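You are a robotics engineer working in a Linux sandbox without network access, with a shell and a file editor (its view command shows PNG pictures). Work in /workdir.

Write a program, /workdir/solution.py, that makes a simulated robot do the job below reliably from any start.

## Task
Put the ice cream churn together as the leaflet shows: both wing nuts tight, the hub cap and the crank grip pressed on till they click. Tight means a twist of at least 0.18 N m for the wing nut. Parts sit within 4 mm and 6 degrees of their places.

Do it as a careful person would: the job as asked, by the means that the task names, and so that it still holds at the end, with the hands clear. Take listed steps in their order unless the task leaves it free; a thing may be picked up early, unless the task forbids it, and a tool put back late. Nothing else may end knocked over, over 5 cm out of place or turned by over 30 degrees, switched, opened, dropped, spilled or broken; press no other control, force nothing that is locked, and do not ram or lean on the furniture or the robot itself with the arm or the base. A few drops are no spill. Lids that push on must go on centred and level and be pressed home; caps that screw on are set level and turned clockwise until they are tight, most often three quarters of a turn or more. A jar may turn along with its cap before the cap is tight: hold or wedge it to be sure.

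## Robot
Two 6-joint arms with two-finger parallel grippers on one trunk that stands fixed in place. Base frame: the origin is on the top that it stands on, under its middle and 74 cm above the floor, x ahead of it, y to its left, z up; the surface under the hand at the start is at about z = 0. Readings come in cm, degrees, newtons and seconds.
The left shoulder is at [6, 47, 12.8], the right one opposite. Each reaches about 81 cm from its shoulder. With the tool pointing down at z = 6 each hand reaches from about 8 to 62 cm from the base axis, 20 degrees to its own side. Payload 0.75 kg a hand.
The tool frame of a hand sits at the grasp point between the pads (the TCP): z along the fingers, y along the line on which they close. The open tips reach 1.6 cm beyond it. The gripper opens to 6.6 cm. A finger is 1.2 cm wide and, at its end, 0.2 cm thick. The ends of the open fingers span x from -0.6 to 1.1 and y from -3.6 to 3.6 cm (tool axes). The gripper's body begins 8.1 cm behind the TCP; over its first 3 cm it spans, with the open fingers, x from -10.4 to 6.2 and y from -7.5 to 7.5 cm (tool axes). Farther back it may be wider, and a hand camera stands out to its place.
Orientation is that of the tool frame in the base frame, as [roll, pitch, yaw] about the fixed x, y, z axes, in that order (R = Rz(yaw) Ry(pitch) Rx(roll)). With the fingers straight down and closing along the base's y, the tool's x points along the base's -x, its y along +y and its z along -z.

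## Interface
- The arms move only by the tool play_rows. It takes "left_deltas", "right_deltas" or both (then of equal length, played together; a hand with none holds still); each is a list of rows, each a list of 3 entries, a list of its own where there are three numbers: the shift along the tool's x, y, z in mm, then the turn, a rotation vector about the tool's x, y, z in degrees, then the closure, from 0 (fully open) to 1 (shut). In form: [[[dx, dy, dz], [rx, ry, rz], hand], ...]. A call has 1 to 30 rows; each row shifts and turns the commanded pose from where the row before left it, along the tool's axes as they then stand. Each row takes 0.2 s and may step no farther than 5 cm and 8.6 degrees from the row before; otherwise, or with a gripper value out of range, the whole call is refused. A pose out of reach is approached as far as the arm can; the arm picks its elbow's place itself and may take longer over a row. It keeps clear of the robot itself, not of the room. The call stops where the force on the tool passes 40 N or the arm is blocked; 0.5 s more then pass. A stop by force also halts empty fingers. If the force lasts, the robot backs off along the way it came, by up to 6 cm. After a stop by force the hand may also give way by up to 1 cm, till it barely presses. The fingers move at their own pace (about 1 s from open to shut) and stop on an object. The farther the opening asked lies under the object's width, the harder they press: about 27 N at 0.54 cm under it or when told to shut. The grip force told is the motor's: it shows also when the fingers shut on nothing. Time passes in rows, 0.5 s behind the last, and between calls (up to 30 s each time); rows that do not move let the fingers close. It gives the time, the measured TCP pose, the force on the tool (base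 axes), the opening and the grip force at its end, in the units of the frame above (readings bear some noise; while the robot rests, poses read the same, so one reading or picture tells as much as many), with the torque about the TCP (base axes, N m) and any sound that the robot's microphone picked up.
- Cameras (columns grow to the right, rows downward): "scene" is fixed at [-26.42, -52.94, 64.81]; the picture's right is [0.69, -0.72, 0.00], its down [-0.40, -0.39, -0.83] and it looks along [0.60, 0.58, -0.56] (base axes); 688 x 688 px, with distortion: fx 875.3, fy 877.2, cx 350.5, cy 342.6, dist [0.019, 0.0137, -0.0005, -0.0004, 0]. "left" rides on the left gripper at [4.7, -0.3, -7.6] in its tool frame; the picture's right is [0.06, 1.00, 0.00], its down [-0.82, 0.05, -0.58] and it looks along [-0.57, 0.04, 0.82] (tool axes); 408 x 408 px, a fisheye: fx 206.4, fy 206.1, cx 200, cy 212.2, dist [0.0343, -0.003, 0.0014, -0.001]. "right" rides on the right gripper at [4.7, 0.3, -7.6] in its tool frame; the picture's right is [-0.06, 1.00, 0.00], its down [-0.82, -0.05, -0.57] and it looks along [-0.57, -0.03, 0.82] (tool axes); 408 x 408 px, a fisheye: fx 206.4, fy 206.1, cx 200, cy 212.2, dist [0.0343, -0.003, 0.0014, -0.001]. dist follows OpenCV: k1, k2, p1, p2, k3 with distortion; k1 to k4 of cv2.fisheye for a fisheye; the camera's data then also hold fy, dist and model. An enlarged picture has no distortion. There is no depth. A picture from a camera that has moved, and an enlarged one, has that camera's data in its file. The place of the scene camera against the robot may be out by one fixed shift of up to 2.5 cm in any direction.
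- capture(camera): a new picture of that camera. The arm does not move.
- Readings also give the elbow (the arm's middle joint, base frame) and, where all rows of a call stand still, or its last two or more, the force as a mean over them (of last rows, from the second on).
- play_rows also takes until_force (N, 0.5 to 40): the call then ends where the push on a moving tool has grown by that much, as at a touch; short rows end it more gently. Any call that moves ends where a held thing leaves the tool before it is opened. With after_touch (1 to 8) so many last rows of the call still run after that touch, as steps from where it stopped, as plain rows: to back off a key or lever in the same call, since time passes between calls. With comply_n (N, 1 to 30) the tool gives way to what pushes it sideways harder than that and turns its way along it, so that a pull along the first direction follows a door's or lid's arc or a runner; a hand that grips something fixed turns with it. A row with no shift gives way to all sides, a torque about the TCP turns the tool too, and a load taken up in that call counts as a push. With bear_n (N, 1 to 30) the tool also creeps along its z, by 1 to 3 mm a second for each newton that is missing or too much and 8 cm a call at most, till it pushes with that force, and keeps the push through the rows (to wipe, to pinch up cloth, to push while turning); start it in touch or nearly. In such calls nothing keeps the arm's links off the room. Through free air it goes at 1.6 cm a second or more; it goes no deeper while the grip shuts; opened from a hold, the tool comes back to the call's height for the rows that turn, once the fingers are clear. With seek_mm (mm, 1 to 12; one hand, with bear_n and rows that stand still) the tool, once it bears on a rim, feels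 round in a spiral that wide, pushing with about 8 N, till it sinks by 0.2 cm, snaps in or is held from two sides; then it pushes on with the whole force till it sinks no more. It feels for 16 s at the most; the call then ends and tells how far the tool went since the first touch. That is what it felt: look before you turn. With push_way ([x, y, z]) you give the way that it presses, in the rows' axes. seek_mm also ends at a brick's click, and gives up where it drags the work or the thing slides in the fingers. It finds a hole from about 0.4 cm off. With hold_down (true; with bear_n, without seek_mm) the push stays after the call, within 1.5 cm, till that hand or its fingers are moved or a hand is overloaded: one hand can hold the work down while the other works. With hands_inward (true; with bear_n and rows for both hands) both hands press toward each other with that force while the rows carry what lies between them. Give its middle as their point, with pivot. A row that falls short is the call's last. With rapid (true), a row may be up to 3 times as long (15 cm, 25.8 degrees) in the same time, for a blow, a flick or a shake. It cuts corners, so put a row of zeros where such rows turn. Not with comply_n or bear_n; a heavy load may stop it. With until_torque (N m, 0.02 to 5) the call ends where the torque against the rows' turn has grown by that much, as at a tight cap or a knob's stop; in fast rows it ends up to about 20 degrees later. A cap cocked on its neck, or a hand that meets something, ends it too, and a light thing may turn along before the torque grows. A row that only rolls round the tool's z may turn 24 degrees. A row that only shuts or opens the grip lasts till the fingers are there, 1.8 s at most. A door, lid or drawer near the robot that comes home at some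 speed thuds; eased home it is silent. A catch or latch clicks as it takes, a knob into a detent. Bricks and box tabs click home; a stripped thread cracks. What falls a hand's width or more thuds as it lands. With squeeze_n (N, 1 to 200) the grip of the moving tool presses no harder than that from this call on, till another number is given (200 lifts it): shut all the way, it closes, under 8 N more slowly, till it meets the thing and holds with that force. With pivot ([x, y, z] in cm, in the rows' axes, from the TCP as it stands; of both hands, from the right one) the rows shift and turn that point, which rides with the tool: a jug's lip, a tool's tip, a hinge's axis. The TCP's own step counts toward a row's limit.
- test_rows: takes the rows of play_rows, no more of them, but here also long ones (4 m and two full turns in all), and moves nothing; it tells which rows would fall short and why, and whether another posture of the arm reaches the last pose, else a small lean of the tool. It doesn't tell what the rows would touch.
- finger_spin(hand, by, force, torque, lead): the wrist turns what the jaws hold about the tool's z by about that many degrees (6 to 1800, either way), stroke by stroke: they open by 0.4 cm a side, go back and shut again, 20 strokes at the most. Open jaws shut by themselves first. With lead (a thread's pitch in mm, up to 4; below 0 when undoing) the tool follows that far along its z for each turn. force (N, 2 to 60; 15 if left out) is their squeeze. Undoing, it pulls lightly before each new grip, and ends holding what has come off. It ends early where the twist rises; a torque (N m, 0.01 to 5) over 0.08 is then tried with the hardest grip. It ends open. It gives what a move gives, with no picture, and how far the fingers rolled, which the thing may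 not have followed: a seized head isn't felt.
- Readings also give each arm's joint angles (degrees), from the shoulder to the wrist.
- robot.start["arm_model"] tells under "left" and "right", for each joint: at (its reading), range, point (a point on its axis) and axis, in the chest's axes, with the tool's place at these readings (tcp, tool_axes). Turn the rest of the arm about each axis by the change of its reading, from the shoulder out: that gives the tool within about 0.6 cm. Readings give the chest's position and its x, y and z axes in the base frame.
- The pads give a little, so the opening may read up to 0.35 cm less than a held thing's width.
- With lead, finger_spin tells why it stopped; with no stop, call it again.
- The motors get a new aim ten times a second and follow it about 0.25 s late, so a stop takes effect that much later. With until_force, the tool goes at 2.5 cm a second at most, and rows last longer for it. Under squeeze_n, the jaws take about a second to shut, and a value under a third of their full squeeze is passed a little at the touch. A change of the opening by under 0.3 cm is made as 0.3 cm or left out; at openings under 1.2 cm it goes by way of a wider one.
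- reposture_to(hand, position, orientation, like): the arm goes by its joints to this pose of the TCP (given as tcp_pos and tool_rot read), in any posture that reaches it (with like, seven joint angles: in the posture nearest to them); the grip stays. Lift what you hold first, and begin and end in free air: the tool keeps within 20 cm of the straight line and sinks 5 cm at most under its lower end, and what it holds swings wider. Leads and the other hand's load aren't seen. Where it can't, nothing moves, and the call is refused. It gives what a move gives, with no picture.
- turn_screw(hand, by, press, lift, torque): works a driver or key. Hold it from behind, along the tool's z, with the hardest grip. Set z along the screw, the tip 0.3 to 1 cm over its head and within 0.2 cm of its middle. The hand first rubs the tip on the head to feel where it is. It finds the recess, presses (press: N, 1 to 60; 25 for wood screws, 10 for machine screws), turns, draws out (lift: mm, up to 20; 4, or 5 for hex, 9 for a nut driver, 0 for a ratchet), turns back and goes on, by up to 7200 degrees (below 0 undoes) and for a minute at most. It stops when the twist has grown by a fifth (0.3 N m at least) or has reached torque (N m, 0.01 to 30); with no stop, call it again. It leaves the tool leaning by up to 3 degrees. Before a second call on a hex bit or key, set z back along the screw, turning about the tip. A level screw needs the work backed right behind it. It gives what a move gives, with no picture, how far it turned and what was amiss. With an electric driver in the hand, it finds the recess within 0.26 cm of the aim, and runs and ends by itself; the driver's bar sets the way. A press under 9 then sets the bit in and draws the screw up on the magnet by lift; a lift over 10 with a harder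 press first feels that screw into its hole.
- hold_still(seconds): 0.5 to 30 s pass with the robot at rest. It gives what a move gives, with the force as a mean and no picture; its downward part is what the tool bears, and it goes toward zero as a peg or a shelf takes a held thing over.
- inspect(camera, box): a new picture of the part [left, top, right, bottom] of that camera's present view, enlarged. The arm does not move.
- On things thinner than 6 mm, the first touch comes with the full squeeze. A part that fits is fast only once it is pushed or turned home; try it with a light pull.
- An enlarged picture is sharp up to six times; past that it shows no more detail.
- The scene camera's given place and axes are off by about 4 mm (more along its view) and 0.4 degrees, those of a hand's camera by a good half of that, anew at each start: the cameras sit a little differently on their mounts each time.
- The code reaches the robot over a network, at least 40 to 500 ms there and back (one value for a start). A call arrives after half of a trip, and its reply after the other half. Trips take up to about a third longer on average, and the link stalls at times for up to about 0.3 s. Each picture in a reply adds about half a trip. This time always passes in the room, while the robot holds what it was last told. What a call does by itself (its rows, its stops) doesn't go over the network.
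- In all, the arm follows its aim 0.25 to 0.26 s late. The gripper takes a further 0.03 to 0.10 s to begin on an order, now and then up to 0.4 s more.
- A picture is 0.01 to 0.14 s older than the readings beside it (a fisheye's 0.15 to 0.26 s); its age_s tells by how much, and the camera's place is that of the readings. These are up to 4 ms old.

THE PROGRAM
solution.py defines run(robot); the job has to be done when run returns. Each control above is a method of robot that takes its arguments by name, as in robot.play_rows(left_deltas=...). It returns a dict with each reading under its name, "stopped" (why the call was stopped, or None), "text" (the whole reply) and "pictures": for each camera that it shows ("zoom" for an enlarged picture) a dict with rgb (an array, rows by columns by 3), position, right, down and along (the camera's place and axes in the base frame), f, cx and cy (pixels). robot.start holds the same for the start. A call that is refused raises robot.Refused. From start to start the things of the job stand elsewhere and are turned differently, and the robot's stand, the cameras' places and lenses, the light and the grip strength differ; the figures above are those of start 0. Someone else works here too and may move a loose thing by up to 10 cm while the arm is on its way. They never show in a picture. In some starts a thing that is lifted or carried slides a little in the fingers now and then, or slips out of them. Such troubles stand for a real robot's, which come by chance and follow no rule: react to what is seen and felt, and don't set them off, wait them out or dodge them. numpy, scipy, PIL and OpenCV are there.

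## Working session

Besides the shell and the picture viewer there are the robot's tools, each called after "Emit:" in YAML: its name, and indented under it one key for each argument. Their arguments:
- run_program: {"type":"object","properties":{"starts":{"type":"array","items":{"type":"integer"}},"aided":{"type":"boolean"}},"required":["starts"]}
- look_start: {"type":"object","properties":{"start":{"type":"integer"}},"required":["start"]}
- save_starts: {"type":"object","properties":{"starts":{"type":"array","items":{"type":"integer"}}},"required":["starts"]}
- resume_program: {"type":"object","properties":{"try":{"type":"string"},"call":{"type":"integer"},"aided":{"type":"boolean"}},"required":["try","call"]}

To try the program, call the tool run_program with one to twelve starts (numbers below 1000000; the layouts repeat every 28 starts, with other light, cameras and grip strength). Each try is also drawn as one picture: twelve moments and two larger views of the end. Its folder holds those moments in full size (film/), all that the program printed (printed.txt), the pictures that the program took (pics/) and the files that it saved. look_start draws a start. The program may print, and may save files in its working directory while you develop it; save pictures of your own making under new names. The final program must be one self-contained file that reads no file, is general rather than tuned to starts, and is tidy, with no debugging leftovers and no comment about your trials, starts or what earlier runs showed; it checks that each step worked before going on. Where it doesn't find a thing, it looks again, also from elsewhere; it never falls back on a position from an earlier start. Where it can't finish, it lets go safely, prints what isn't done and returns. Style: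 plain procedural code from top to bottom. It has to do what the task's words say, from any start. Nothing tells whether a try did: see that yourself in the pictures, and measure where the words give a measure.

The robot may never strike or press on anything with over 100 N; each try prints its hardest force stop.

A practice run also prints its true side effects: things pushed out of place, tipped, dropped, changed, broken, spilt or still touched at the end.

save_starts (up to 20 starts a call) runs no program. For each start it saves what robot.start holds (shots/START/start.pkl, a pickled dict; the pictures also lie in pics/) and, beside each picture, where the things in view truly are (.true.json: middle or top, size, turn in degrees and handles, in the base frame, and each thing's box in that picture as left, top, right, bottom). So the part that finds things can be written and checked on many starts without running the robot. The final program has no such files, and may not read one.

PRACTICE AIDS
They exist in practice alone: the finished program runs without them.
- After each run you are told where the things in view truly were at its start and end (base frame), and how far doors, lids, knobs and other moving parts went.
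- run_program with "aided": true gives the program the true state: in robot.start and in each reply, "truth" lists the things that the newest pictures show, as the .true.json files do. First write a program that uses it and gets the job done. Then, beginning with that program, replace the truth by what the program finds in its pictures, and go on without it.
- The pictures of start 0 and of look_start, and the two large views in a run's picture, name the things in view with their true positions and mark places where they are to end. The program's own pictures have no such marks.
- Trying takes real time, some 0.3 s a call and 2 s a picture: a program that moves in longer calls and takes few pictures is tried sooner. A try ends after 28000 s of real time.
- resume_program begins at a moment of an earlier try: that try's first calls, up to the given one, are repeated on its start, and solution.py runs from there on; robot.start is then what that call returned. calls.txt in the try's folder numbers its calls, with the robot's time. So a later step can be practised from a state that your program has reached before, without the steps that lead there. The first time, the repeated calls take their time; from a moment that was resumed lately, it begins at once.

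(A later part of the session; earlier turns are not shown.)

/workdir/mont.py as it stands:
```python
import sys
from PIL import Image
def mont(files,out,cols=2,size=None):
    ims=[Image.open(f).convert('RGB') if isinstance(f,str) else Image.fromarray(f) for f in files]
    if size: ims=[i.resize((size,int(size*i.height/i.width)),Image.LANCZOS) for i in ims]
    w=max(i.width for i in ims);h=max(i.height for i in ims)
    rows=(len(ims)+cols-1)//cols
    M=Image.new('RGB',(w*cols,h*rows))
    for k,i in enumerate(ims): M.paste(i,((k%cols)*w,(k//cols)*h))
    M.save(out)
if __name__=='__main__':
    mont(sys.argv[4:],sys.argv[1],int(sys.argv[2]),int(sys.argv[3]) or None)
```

View /workdir/pics/a.png

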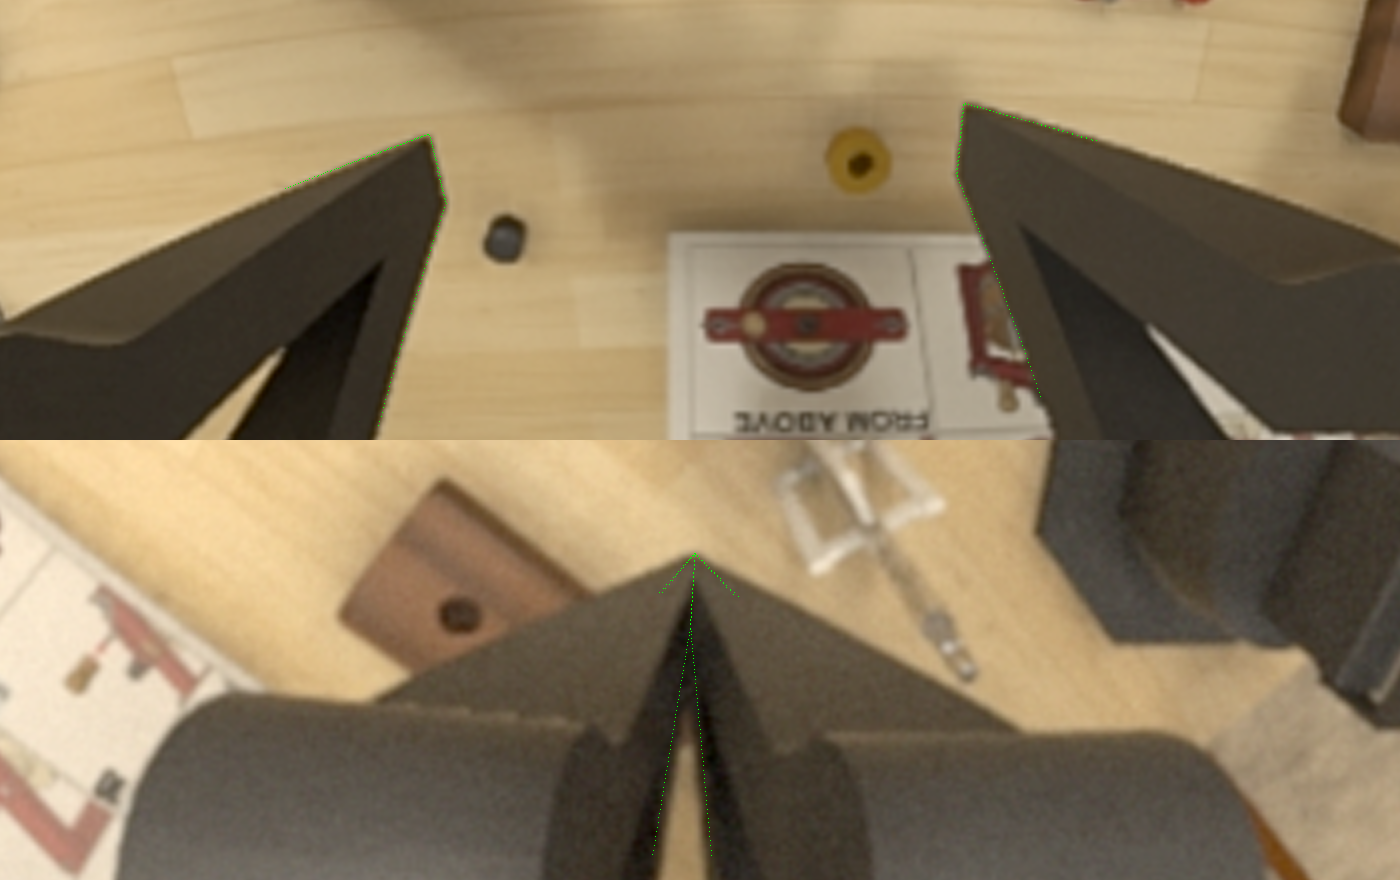

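View /workdir/pics/b.png

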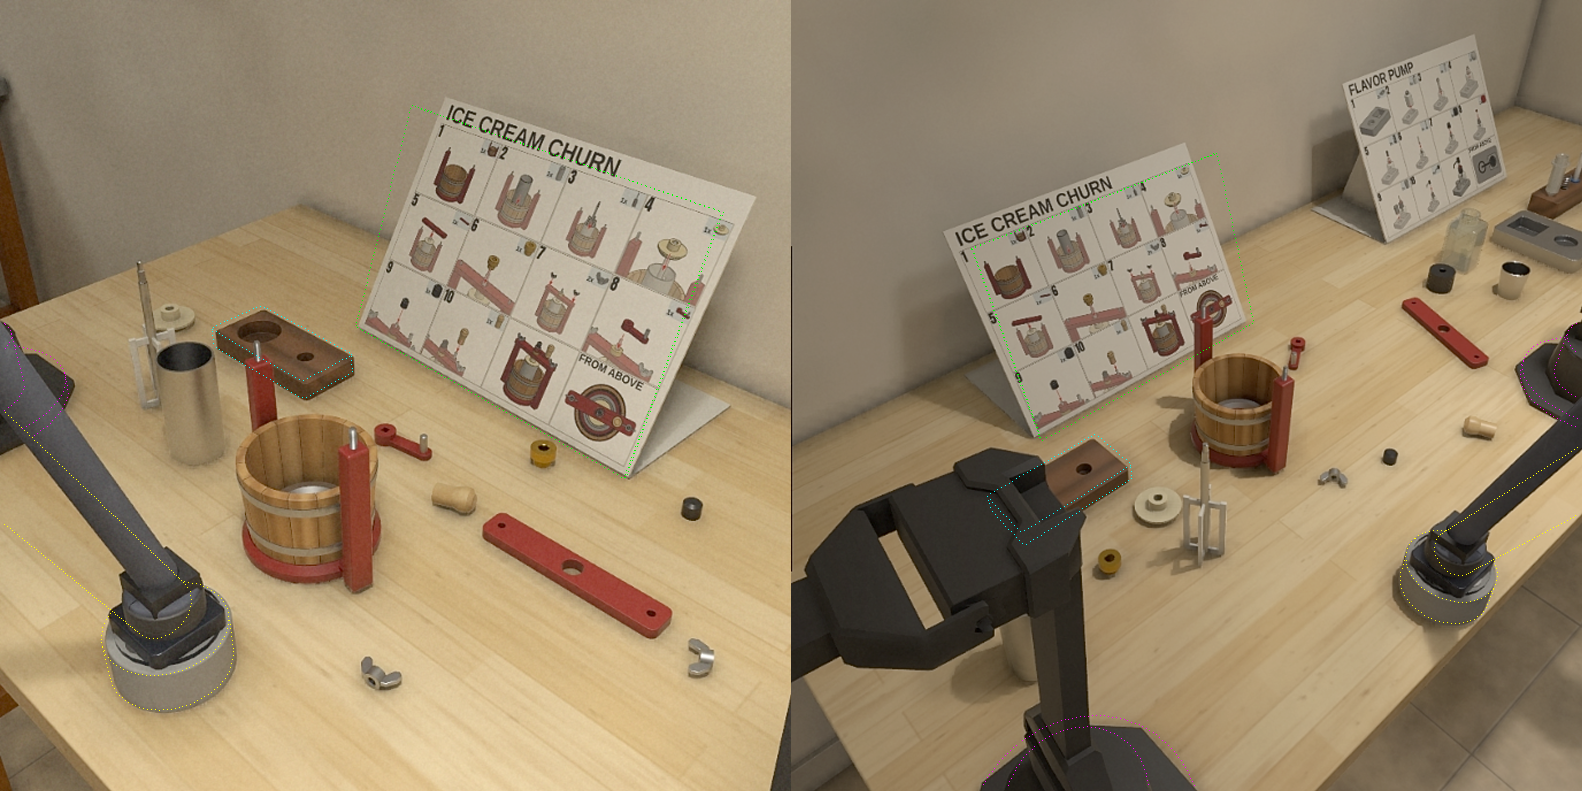

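```bash
cd /workdir; ls; wc -l src/*.py; cat src/base0.py
```

```text
cal.py
cal2.py
dims.json
dims.py
dims2.py
fing.py
mont.py
pics
runs
shots
solution.py
src
start0
   83 src/base0.py
   42 src/shapes0.py
  169 src/vis0.py
  294 total
import numpy as np, cv2, pickle
from scipy.spatial.transform import Rotation
rad, deg = np.radians, np.degrees
def pose(R=None, p=(0,0,0)):
    T=np.eye(4)
    if R is not None: T[:3,:3]=R
    T[:3,3]=p
    return T
def turn(v): return cv2.Rodrigues(np.asarray(v,float))[0]
def rotvec(R): return Rotation.from_matrix(R[:3,:3]).as_rotvec()
def rx(a): return turn([rad(a),0,0])
def ry(a): return turn([0,rad(a),0])
def rz(a): return turn([0,0,rad(a)])
def inv(T):
    return pose(T[:3,:3].T, -T[:3,:3].T@T[:3,3])
def apply(T,P): return np.asarray(P)@T[:3,:3].T+T[:3,3]
def unit(v): v=np.asarray(v,float); return v/np.linalg.norm(v,axis=-1,keepdims=True)
SH={'left':np.array([6,47,12.8]),'right':np.array([6,-47,12.8])}
L1,L2,L3,BEND=30.594,30.0,20.0,11.31
def fk(hand,q):
    R0=rz(q[0]); R1=R0@ry(q[1]+BEND); R2=R0@ry(q[1]+q[2])
    R=R2@rz(q[3])@ry(q[4])@rz(q[5])
    return pose(R,SH[hand]+R1[:,2]*L1+R2[:,2]*L2+R[:,2]*L3)
def ik(hand,T,near=None):
    w=T[:3,3]-T[:3,2]*L3-SH[hand]
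    a=deg(np.arctan2(w[1],w[0])); h=np.hypot(w[0],w[1]); d=np.linalg.norm(w)
    if d>=L1+L2-1e-3: return None
    e=deg(np.arccos((d*d-L1*L1-L2*L2)/(2*L1*L2)))
    u=deg(np.arctan2(h,w[2])-np.arccos((d*d+L1*L1-L2*L2)/(2*L1*d)))
    q1=u-BEND; q2=e+BEND
    M=(rz(a)@ry(q1+q2)).T@T[:3,:3]
    p=deg(np.arccos(np.clip(M[2,2],-1,1))); r=deg(np.arctan2(M[1,2],M[0,2])); s=deg(np.arctan2(M[2,1],-M[2,0]))
    A=np.array([a,q1,q2,r,p,s]); B=np.array([a,q1,q2,r-180*np.sign(r),-p,s-180*np.sign(s)])
    if near is None: return A
    return A if np.abs(A-near).sum()<=np.abs(B-near).sum() else B
def read_pose(r,hand):
    return pose(Rotation.from_euler('xyz',r[hand+'_tool_rot'],degrees=True).as_matrix(), r[hand+'_tcp_pos'])
def read_q(r,hand):
    j=np.array(r[hand+'_joint angles'],float)[[0,1,3,4,5,6]]
    return j*([-1,1,1,-1,1,-1] if hand=='left' else 1)
def tool(p,az=0,tilt=0,roll=0):
    return pose(rz(az)@ry(180-tilt)@rz(roll),p)
S={'cmd':{},'grip':{'left':0,'right':0},'r':None}
def init(robot):
    S['r']=robot.start
    for h in SH: S['cmd'][h]=read_pose(robot.start,h)
def play(robot,hand,poses,grip=None,**k):
    if grip is not None: S['grip'][hand]=grip
    rows=[];C=S['cmd'][hand]
    for T in poses:
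        D=inv(C)@T; rows.append([(D[:3,3]*10).tolist(),deg(rotvec(D)).tolist(),S['grip'][hand]]); C=T
    for i in range(0,len(rows),30):
        r=robot.play_rows(**{hand+'_deltas':rows[i:i+30]},**k)
    S['cmd'][hand]=C; S['r']=r
    return r
def line(A,B,step=3.0,ang=7.0):
    v=rotvec(A[:3,:3].T@B[:3,:3]); n=int(max(1,np.ceil(np.linalg.norm(B[:3,3]-A[:3,3])/step),np.ceil(deg(np.linalg.norm(v))/ang)))
    return [pose(A[:3,:3]@turn(v*i/n),A[:3,3]+(B[:3,3]-A[:3,3])*i/n) for i in range(1,n+1)]
def move(robot,hand,T,**k): return play(robot,hand,line(S['cmd'][hand],T),**k)
def repost(robot,hand,T):
    q=ik(hand,T); like=q*([-1,1,1,-1,1,-1] if hand=='left' else 1); like=np.insert(like,2,0)
    r=robot.reposture_to(hand=hand,position=T[:3,3].tolist(),orientation=Rotation.from_matrix(T[:3,:3]).as_euler('xyz',degrees=True).tolist(),like=like.tolist())
    S['cmd'][hand]=T; S['r']=r
    return r
def cam_pose(p):
    R=np.array([p['right'],p['down'],p['along']]).T; U,_,V=np.linalg.svd(R)
    return pose(U@V,p['position'])
def pixels(p,X):
    X=np.asarray(X,float); d=p.get('dist'); m=p.get('model')
    if m=='fisheye':
        r=np.hypot(X[...,0],X[...,1])+1e-12; t=np.arctan2(r,X[...,2]); t2=t*t
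        s=t*(1+t2*(d[0]+t2*(d[1]+t2*(d[2]+t2*d[3]))))/r; x,y=X[...,0]*s,X[...,1]*s
    else:
        z=np.maximum(X[...,2],1e-3); x,y=X[...,0]/z,X[...,1]/z
        if d is not None:
            r2=np.minimum(x*x+y*y,2); k=1+r2*(d[0]+r2*(d[1]+r2*d[4]))
            x,y=x*k+2*d[2]*x*y+d[3]*(r2+2*x*x),y*k+d[2]*(r2+2*y*y)+2*d[3]*x*y
    return np.stack([p['f']*x+p['cx'],p.get('fy',p['f'])*y+p['cy']],-1)
def zoom_on(robot,camera,full,C,centre,radius,minbox=40):
    X=apply(inv(C),centre); n=full['rgb'].shape[0]
    c=pixels(full,X); w=max(full['f']*radius/np.linalg.norm(X),minbox/2); w=min(w,n/2)
    c=np.clip(c,w,n-w)
    return robot.inspect(camera=camera,box=[int(round(v)) for v in (c[0]-w,c[1]-w,c[0]+w,c[1]+w)])['pictures']['zoom']
```

```bash
cd /workdir; cat src/vis0.py
```

```text
from base0 import *
def loft(rings, hides=True, drawn=True):
    V=np.array(rings,float); k,n=V.shape[:2]
    a=np.arange(k*n).reshape(k,n); b=np.roll(a,-1,1); f=a[:-1]
    quads=np.stack([a[:-1],b[:-1],b[1:],a[1:]],-1).reshape(-1,4)
    edges=np.vstack([np.stack([a[1:-1],b[1:-1],f[:-1],f[1:]],-1).reshape(-1,4),
                     np.stack([a[:-1],a[1:],f,np.roll(f,1,1)],-1).reshape(-1,4)])
    return dict(V=V.reshape(-1,3),quads=quads,edges=edges[:len(edges)*drawn],hides=np.full(len(quads),hides))
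def circle(r,n=32,x=0.0,y=0.0,phase=0.0):
    t=(np.arange(n)+phase)*2*np.pi/n
    r=r*(1+(np.pi/n)**2/3)
    return np.stack([x+r*np.cos(t),y+r*np.sin(t)],1)
def slab(hx,hy,r=0.0,x=0.0,y=0.0):
    m=6 if r else 1
    t=np.concatenate([np.linspace(0,np.pi/2,m)+i*np.pi/2 for i in range(4)])
    s=np.repeat([[1,1],[-1,1],[-1,-1],[1,-1]],m,0)
    return s*[hx-r,hy-r]+r*np.stack([np.cos(t),np.sin(t)],1)+[x,y]
def at(outline,z): return np.column_stack([outline,np.full(len(outline),z)])
def lathe(profile,n=32,x=0.0,y=0.0,**k):
    return loft([at(circle(max(r,1e-3),n,x,y),z) for r,z in profile],**k)
def prism(o,z0,z1,**k):
    o=np.asarray(o,float); c=o.mean(0); m=c+(o-c)*1e-3
    return loft([at(m,z0),at(o,z0),at(o,z1),at(m,z1)],**k)
def hole(o,z0,z1):
    c=o.mean(0); w=c+(o-c)*1.05
    return loft([at(w,z1),at(o,z1),at(o,z0),at(w,z0)],hides=False)
def moved(piece,T): return dict(piece,V=apply(T,piece['V']))
def solid(*pieces):
    V,Q,E,H=[],[],[],[]; nv=nf=0
    for p in pieces:
        V.append(p['V']); Q.append(p['quads']+nv); E.append(p['edges']+[nv,nv,nf,nf]); H.append(p['hides'])
        nv+=len(p['V']); nf+=len(p['quads'])
    V,Q,E,H=np.vstack(V),np.vstack(Q),np.vstack(E),np.concatenate(H)
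    N=unit(np.cross(V[Q[:,2]]-V[Q[:,0]],V[Q[:,3]]-V[Q[:,1]])+1e-15)
    sharp=(N[E[:,2]]*N[E[:,3]]).sum(1)<np.cos(rad(24))
    return dict(V=V,quads=Q,edges=E,hides=H,N=N,D=(N*V[Q].mean(1)).sum(1),sharp=sharp)
def hidden(P,blockers):
    """P in camera frame; blockers: list of (shape, pose in camera frame)"""
    out=np.zeros(len(P),bool)
    if not len(P): return out
    u=(P[:,:2]/np.maximum(P[:,2:],1e-3)).astype(np.float32); lo,hi=u.min(0),u.max(0)
    for s,T in blockers:
        eye=inv(T)[:3,3]; f=np.flatnonzero(s['hides']&(s['N']@eye>s['D']))
        Q=apply(T,s['V'])[s['quads'][f]]
        w=(Q[...,:2]/np.maximum(Q[...,2:],1e-3)).astype(np.float32); a,b=w.min(1),w.max(1)
        k=(a<=hi).all(1)&(b>=lo).all(1)&(Q[...,2].max(1)>0); Q,a,b,f=Q[k],a[k],b[k],f[k]
        i,j=np.nonzero((u[:,:1]>=a[:,0])&(u[:,:1]<=b[:,0])&(u[:,1:]>=a[:,1])&(u[:,1:]<=b[:,1]))
        if not len(i): continue
        side=np.cross(Q,np.roll(Q,-1,1)); n=s['N'][f]@T[:3,:3].T; d=(n*Q[:,0]).sum(1)
        inside=(np.einsum('nkc,nc->nk',side[j],P[i])<=0).all(1)
        out[i[inside&((n[j]*P[i]).sum(1)-d[j]<-0.004)]]=True
    return out
def outline(s,T,pic,others=(),gap=4.0,most=400,margin=3):
    """visible edge samples: model points, model tangents, edge ids and fractions"""
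    eye=inv(T)[:3,3]; E=s['edges']; front=s['N']@eye>s['D']; fa,fb=front[E[:,2]],front[E[:,3]]
    e=np.flatnonzero((fa!=fb)|(s['sharp']&fa&fb))
    A,B=s['V'][E[e,0]],s['V'][E[e,1]]; XA,XB=apply(T,A),apply(T,B)
    k=(XA[:,2]>0.5)&(XB[:,2]>0.5); e,A,B=e[k],A[k],B[k]
    L=np.minimum(np.linalg.norm(pixels(pic,XA[k])-pixels(pic,XB[k]),axis=1),1500); cum=np.cumsum(L)
    if not len(e): return np.zeros((0,3)),np.zeros((0,3)),e,e
    t=np.arange(gap/2,cum[-1],max(gap,cum[-1]/(6*most))); i=np.searchsorted(cum,t); fr=1-(cum[i]-t)/L[i]
    P=A[i]+(B[i]-A[i])*fr[:,None]; D=unit(B[i]-A[i]+1e-12); e=e[i]
    u=pixels(pic,apply(T,P)); n=pic['rgb'].shape[0]
    k=np.flatnonzero((u>margin).all(1)&(u<n-1-margin).all(1))
    if pic.get('model')=='fisheye': k=k[np.hypot(u[k,0]-pic['cx'],u[k,1]-pic['cy'])<1.1*pic['f']]
    lift=unit(s['N'][E[e[k],2]]+s['N'][E[e[k],3]]+1e-9)*0.004
    k=k[~hidden(apply(T,P[k]+lift),[(s,T),*others])]
    if len(k)>most: k=k[np.linspace(0,len(k)-1,most).astype(int)]
    return P[k],D[k],e[k],fr[k]
MIX=np.array([[1/3,1/3,1/3],[1.5,-1.5,0],[0.6,0.6,-1.2]],np.float32).T
def smooth(pic):
    if 'smooth' not in pic: pic['smooth']=cv2.GaussianBlur(pic['rgb'].astype(np.float32),(0,0),0.75)+14
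    return pic['smooth']
def tones(pic):
    t=np.log(smooth(pic))@MIX
    t[...,1:]=cv2.GaussianBlur(np.ascontiguousarray(t[...,1:]),(0,0),0.6)
    return t
def across(pic,X,D):
    u=pixels(pic,X); t=unit(pixels(pic,X+D*0.01)-u+1e-12)
    return u,t,t[:,::-1]*[1,-1]
def steps(pic,u,t,n,reach,keep=4):
    """sharp tone steps along each normal: offsets and strengths"""
    s=np.arange(-reach-3,reach+3.1,0.5); w=np.array([-3,-1.5,0,1.5,3])
    g=(u[:,None,None]+n[:,None,None]*s[None,None,:,None]+t[:,None,None]*w[None,:,None,None]).astype(np.float32)
    g=g.reshape(len(u),-1,2)
    p=cv2.remap(smooth(pic),g[...,0],g[...,1],cv2.INTER_LINEAR,borderMode=cv2.BORDER_REPLICATE).reshape(len(u),len(w),len(s),3).mean(1)
    d=p[:,3:]-p[:,:-3]; s=(s[3:]+s[:-3])/2
    d=d/cv2.GaussianBlur((p[:,3:]+p[:,:-3])/2,(31,1),5,borderType=cv2.BORDER_REPLICATE)
    m=np.linalg.norm(d@MIX,axis=2)
    soft=np.minimum(cv2.blur(m,(21,1),borderType=cv2.BORDER_REPLICATE),0.04)
    c,l,r=m[:,1:-1],m[:,:-2],m[:,2:]
    val=np.where((c>l)&(c>=r),np.maximum(c-soft[:,1:-1]-0.006,0),0)
    off=s[1:-1]+0.25*(l-r)/np.minimum(l+r-2*c,-1e-9)*(val>0)
    k=np.argsort(-val,1)[:,:keep]
    val=np.take_along_axis(val,k,1)
    return np.take_along_axis(off,k,1),val/(val+0.04)
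def match(off,val,pred,sigma):
    """soft choice among the steps near the predicted offsets: residual and weight"""
    d=off-pred[:,None]; w=val**2*np.exp(-0.5*(d/sigma)**2); W=w.sum(1)
    return (w*d).sum(1)/(W+1e-12),W/(W+0.15)
def jacobian(pic,X,n):
    return np.stack([((pixels(pic,X+e*1e-3)-pixels(pic,X-e*1e-3))*n).sum(1)/2e-3 for e in np.eye(3)],1)
def draw(pic,items,scale=1,others=()):
    im=cv2.resize(np.clip(255*(pic['rgb']/255.)**0.7,0,255).astype(np.uint8),None,fx=scale,fy=scale,interpolation=cv2.INTER_CUBIC)
    for k,(s,T) in enumerate(items):
        P=outline(s,T,pic,[x for j,x in enumerate(items) if j!=k]+list(others),gap=4/scale,most=3000)[0]
        for u in pixels(pic,apply(T,P)):
            x,y=np.round((u+0.5)*scale-0.5).astype(int); im[y:y+1,x:x+1]=[(0,255,0),(0,255,255),(255,255,0),(255,0,255)][k%4]
    return im
def skew(v): return np.array([[0,-v[2],v[1]],[v[2],0,-v[0]],[-v[1],v[0],0]])
def twist(x):
    a=np.linalg.norm(x[3:])+1e-9; K=skew(x[3:])
    return pose(turn(x[3:]),(np.eye(3)+(1-np.cos(a))/a**2*K+(a-np.sin(a))/a**3*K@K)@x[:3])
def spread(T,shift,angle):
    R=T[:3,:3]; A=np.block([[R,skew(T[:3,3])@R],[np.zeros((3,3)),R]])
    return A*np.r_[np.broadcast_to(shift,3),rad(np.broadcast_to(angle,3))]
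def ridges(pic,shrink):
    if ('ridges',shrink) not in pic:
        t=tones(pic)
        if shrink>1: t=cv2.resize(t,None,fx=1/shrink,fy=1/shrink,interpolation=cv2.INTER_AREA)
        gx,gy=cv2.Sobel(t,-1,1,0,scale=0.25),cv2.Sobel(t,-1,0,1,scale=0.25)
        a,b,c=(gx*gx).sum(2),(gy*gy).sum(2),(gx*gy).sum(2)
        m=np.sqrt(a+b); m=np.maximum(m-np.minimum(cv2.blur(m,(9,9)),0.05)-0.008,0); m=m/(m+0.04)
        th=np.arctan2(2*c,a-b); box=np.ones((3,3),np.uint8)
        pic['ridges',shrink]=np.stack([cv2.GaussianBlur(cv2.dilate(m*np.maximum(np.cos(th-k*np.pi/6),0)**3,box),(0,0),0.8) for k in range(12)])
    return pic['ridges',shrink]
def slide(pic,X,D,reach,shrink):
    M=ridges(pic,shrink); r=int(np.ceil(reach/shrink)); key=('padded',shrink)
    if pic.get(key,(0,))[0]<r: pic[key]=r,np.pad(M,((0,0),(r,r),(r,r)),constant_values=0.15)
    pad,M=pic[key]
    u,t,n=across(pic,X,D); k=np.round(np.arctan2(n[:,1],n[:,0])*12/np.pi).astype(int)%12
    u=np.clip(np.round((u+0.5)/shrink-0.5).astype(int),0,M.shape[1]-2*pad-1)+pad-r
    S=np.zeros((2*r+1,2*r+1),np.float32)
    for (x,y),j in zip(u,k): S+=M[j,y:y+2*r+1,x:x+2*r+1]
    return S/max(len(u),1)
def fit(sights,x=None,sigmas=(5,3,2,1.4,1,0.8),most=250,noise=2.0):
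    """sights: dicts with pic, shape, T (in the camera's frame), B (6 x m spread), others"""
    m=sights[0]['B'].shape[1]; x=np.zeros(m) if x is None else x.copy()
    for rnd,sigma in enumerate(sigmas):
        if rnd%2==0 or rnd==len(sigmas)-1:
            data=[]
            for s in sights:
                E=twist(s['B']@x); T=E@s['T']
                P,D,e,fr=outline(s['shape'],T,s['pic'],[(a,E@b) for a,b in s.get('along',())]+list(s.get('others',())),most=most)
                if len(P)<3: data.append(None); s.update(score=0,seen=0); continue
                u,t,n=across(s['pic'],apply(T,P),D@T[:3,:3].T)
                data.append((P,u,n,*steps(s['pic'],u,t,n,int(2.5*sigma)+1))); s['ef']=e,fr
        for it in range(3):
            H=np.eye(m); g=-x
            for s,d in zip(sights,data):
                if d is None: continue
                P,u,n,off,val=d; X=apply(twist(s['B']@x)@s['T'],P)
                r,w=match(off,val,((pixels(s['pic'],X)-u)*n).sum(1),sigma)
                a=jacobian(s['pic'],X,n); J=np.hstack([a,np.cross(X,a)])@s['B']
                k=w/(noise**2+sigma**2); H=H+J.T@(J*k[:,None]); g=g+J.T@(k*r)
                s.update(score=w.mean(),seen=len(w),last=(X,a,r,w))
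            x=x+np.linalg.solve(H,g)
    for s in sights: s['found']=twist(s['B']@x)@s['T']
    return x,np.linalg.inv(H)
def shifted(pic,T,centre,d):
    X=apply(T,centre); J=np.array([jacobian(pic,X[None],n[None])[0] for n in np.eye(2)])
    return pose(None,np.linalg.solve(np.vstack([J,unit(X)]),[d[0],d[1],0]))@T

def finger(side,width,fat=0.0):
    rings=[]
    for z,x0,x1,y0,y1 in ((-7.4,-2.5,2.0,0.55,3.0),(-5.6,-2.6,2.2,0.45,3.0),(-4.2,-2.3,3.1,0.35,3.0),(-3.0,-1.8,2.8,0.25,2.5),(-2.2,-1.6,1.9,0.2,1.9),(1.6+fat,-0.5,0.72,0.0,0.2)):
        rings.append(at(slab((x1-x0)/2+fat,(y1-y0)/2+fat,0,(x0+x1)/2,side*(width/2+(y0+y1)/2)),z))
    return loft([rings[0]*1e-3+rings[0].mean(0)*0.999,*rings,rings[-1]*1e-3+rings[-1].mean(0)*0.999])
def fingers(width,fat=0.0): return solid(finger(1,width,fat),finger(-1,width,fat))
```

```bash
cd /workdir; cat src/shapes0.py; cat dims.json; cat src/dims.py
```

```text
from vis0 import *
DIM=dict(
 tub=dict(zb=0.2,cb=0.25,k0=2.7,k1=3.5,k2=7.5,k3=8.3,kt=0.07,s2=3.05,z2=1.9,pc=0.1,pz=0.0,rf=4.7,rb=6.6,hb=1.2,r0=5.7,ro=6.35,ri=5.55,h=9.4,ch=0.2,px=8.0,pa=1.1,pb=1.2,ph=15.6,rs=0.3,hs=17.6,so=4.3,si=3.5,sh=3.2),
 can=dict(r=2.95,ri=2.75,h=11.6),
 dasher=dict(rs=0.5,h1=15.6,sq=0.35,h2=17.0,rp=0.27,h=18.0,ro=2.55,ri=2.0,t=0.15,hp=8.2,ha=8.0,hb=7.4,hc=0.8,hd=0.15),
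 lid=dict(r0=2.7,z0=0.5,r=3.0,z1=0.9,rh=1.1,h=2.3,ri=0.55),
 bridge=dict(a=9.6,b=1.7,r=0.8,h=1.2,px=8.0,rs=0.38,rc=0.9),
 bush=dict(r0=0.85,z0=1.1,r=1.33,h=2.1,ri=0.55),
 crank=dict(r=1.2,h=1.4,sq=0.38,b=0.7,ha=0.8,L=5.2,rp=0.36,hp=2.8,z0=0.0),
 nut=dict(r=0.8,h=1.0,ri=0.32,t=0.15,x0=0.75,z0=0.15,x1=1.2,z1=0.3,x2=1.75,z2=1.1,x3=1.8,z3=1.7,x4=1.55,z4=2.0,x5=1.25,z5=1.9,x6=0.65,z6=1.0),
 cap=dict(r=0.95,z1=1.35,rt=0.62,h=1.7),
 grip=dict(r0=1.0,r1=1.05,z1=2.1,r2=1.3,z2=3.1,r3=1.25,z3=3.7,r4=0.7,h=4.1,ri=0.38),
)
def make(name,d=None):
    class P: pass
    p=P(); p.__dict__.update(d or DIM[name])
    if name=='tub':
        w=lambda z:p.r0+(p.ro-p.r0)*(z-p.hb)/(p.h-p.hb)
        hoop=lambda a,b:[(w(a),a),(w(a)+p.kt,a),(w(b)+p.kt,b),(w(b),b)]
        return solid(lathe([(0,p.zb),(p.rb,p.zb),(p.rb,p.hb),(p.r0,p.hb),*hoop(p.k0,p.k1),*hoop(p.k2,p.k3),(p.ro,p.h),(p.ri,p.h),(p.rf,p.hb),(0,p.hb)],48),
          lathe([(p.so,1.2),(p.so,p.sh),(p.si,p.sh),(p.s2,p.z2),(p.s2,1.2)],32),
          *[prism(slab(p.pa,p.pb,0.2,s*p.px),p.pz,p.ph) for s in(1,-1)],
          *[lathe([(p.rs,p.ph),(p.rs,p.hs-0.15),(p.rs-0.12,p.hs),(0,p.hs)],16,s*p.px) for s in(1,-1)])
    if name=='can': return solid(lathe([(0,0),(p.r,0),(p.r,p.h),(p.ri,p.h),(p.ri,0.3),(0,0.3)],48))
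    if name=='dasher':
        ps=[lathe([(0,0),(p.rs,0),(p.rs,p.h1),(0,p.h1)],24),prism(slab(p.sq,p.sq),p.h1,p.h2),lathe([(p.rp,p.h2),(p.rp,p.h-0.1),(p.rp-0.08,p.h),(0,p.h)],16)]
        for a in range(4):
            T=pose(rz(90*a))
            ps+=[moved(prism(slab((p.ro-p.ri)/2,p.t,0,(p.ro+p.ri)/2),0,p.hp),T)]
            ps+=[moved(prism(slab((p.ri-0.4)/2,p.t,0,(p.ri+0.4)/2),z0,z1),T) for z0,z1 in((p.hd,p.hc),(p.hb,p.ha))]
        return solid(*ps)
    if name=='lid': return solid(lathe([(p.ri,0.1),(p.ri,0),(p.r0,0),(p.r0,p.z0),(p.r,p.z0),(p.r,p.z1),(p.rh,p.z1),(p.rh,p.h),(p.ri,p.h),(p.ri,0.1)],40))
    if name=='bridge': return solid(prism(slab(p.a,p.b,p.r),0,p.h),hole(circle(p.rc),0,p.h),*[hole(circle(p.rs,24,s*p.px),0,p.h) for s in(1,-1)])
    if name=='bush': return solid(lathe([(p.ri,0.1),(p.ri,0),(p.r0,0),(p.r0,p.z0),(p.r,p.z0),(p.r,p.h),(p.ri,p.h),(p.ri,0.1)]))
    if name=='crank': return solid(lathe([(0,0),(p.r,0),(p.r,p.h),(0,p.h)]),hole(slab(p.sq,p.sq),0,p.h),
        prism(slab((p.L+p.b)/2,p.b,p.b-0.001,(p.L+p.b)/2),p.z0,p.ha),lathe([(p.rp,p.ha),(p.rp,p.hp-0.08),(p.rp-0.08,p.hp),(0,p.hp)],24,p.L))
    if name=='nut':
        o=[(getattr(p,f'x{i}'),getattr(p,f'z{i}')) for i in range(7)]
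        return solid(lathe([(p.ri,0.1),(p.ri,0),(p.r,0),(p.r,p.h),(p.ri,p.h),(p.ri,0.1)]),*[moved(prism(o,-p.t,p.t),pose(rz(a)@rx(90))) for a in(0,180)])
    if name=='cap': return solid(lathe([(0,0),(p.r,0),(p.r,p.z1),(p.rt,p.h),(0,p.h)]))
    if name=='grip': return solid(lathe([(0,1.5),(p.ri,1.5),(p.ri,0),(p.r0,0),(p.r1,p.z1),(p.r2,p.z2),(p.r3,p.z3),(p.r4,p.h),(0,p.h)]))
FULL={'churn tub':'tub','freezer can':'can','dasher':'dasher','can lid':'lid','churn bridge':'bridge','brass bush':'bush','churn crank':'crank','wing nut':'nut','hub cap':'cap','crank grip':'grip'}
{"tub": {"zb": 0.1, "cb": 0.25, "k0": 2.78, "k1": 3.78, "k2": 7.6, "k3": 8.6, "kt": 0.03, "s2": 3.1, "z2": 1.9, "pc": 0.1, "pz": 0.3, "rf": 4.8, "rb": 6.58, "hb": 1.05, "r0": 5.72, "ro": 6.4, "ri": 5.52, "h": 9.68, "ch": 0.01922564568290628, "px": 8.2, "pa": 0.88, "pb": 1.05, "ph": 15.38, "rs": 0.3, "hs": 17.56, "so": 4.32, "si": 3.5, "sh": 3.12}, "can": {"r": 2.9417312244297515, "ri": 2.7095894316240465, "h": 11.52102784040138}, "dasher": {"rs": 0.4969328049119116, "h1": 15.48, "sq": 0.34, "h2": 16.85, "rp": 0.30082556687620726, "h": 17.95, "ro": 2.5330792098462203, "ri": 1.818563590839356, "t": 0.20215070335235297, "hp": 9.07, "ha": 8.9, "hb": 8.1, "hc": 0.78, "hd": 0.0}, "lid": {"r0": 2.515056519570368, "z0": 0.6051473044405282, "r": 2.998094314148234, "z1": 0.9133458294711828, "rh": 1.1968400706351054, "h": 2.192138412742708, "ri": 0.5420715144188678}, "bridge": {"a": 9.58470210232141, "b": 1.6831810969266223, "r": 0.8153152249094872, "h": 1.0751974573274587, "px": 8.197632461419024, "rs": 0.3644147917643499, "rc": 0.9954050490375301}, "bush": {"r0": 0.9120108417511597, "z0": 1.001842190300975, "r": 1.3421271736507032, "h": 2.0088102108791532, "ri": 0.6064016415680479}, "crank": {"r": 1.1871417435311773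, "h": 1.3471098128600962, "sq": 0.37622353887362153, "b": 0.7224487516345722, "ha": 0.697158167649271, "L": 5.009460270862986, "rp": 0.39716245505938114, "hp": 2.7331628075582013, "z0": 0.014102828691569026}, "nut": {"r": 0.7785410581071062, "h": 1.007076958156211, "ri": 0.4091474487848044, "t": 0.1878627615410947, "x0": 0.7399282970363008, "z0": 0.16945450874096002, "x1": 1.1885830611420045, "z1": 0.32066726159226944, "x2": 1.7803321088431276, "z2": 1.1059325905568078, "x3": 1.7703658546647576, "z3": 1.6923108050967282, "x4": 1.4917055578574778, "z4": 1.9259690618285827, "x5": 1.1166974388913975, "z5": 1.782080915557777, "x6": 0.6768027380246735, "z6": 0.9839405191827116}, "cap": {"r": 0.9417690598689219, "z1": 1.3877791219587217, "rt": 0.5972703311235847, "h": 1.693929243445449}, "grip": {"r0": 1.0449847065874165, "r1": 1.0570325954629742, "z1": 2.119352814843695, "r2": 1.2973924148280858, "z2": 2.994202147460537, "r3": 1.1978361804546815, "z3": 3.703244301390799, "r4": 0.6988210618891506, "h": 4.102689612467137, "ri": 0.42}}cat: src/dims.py: No such file or directory
```

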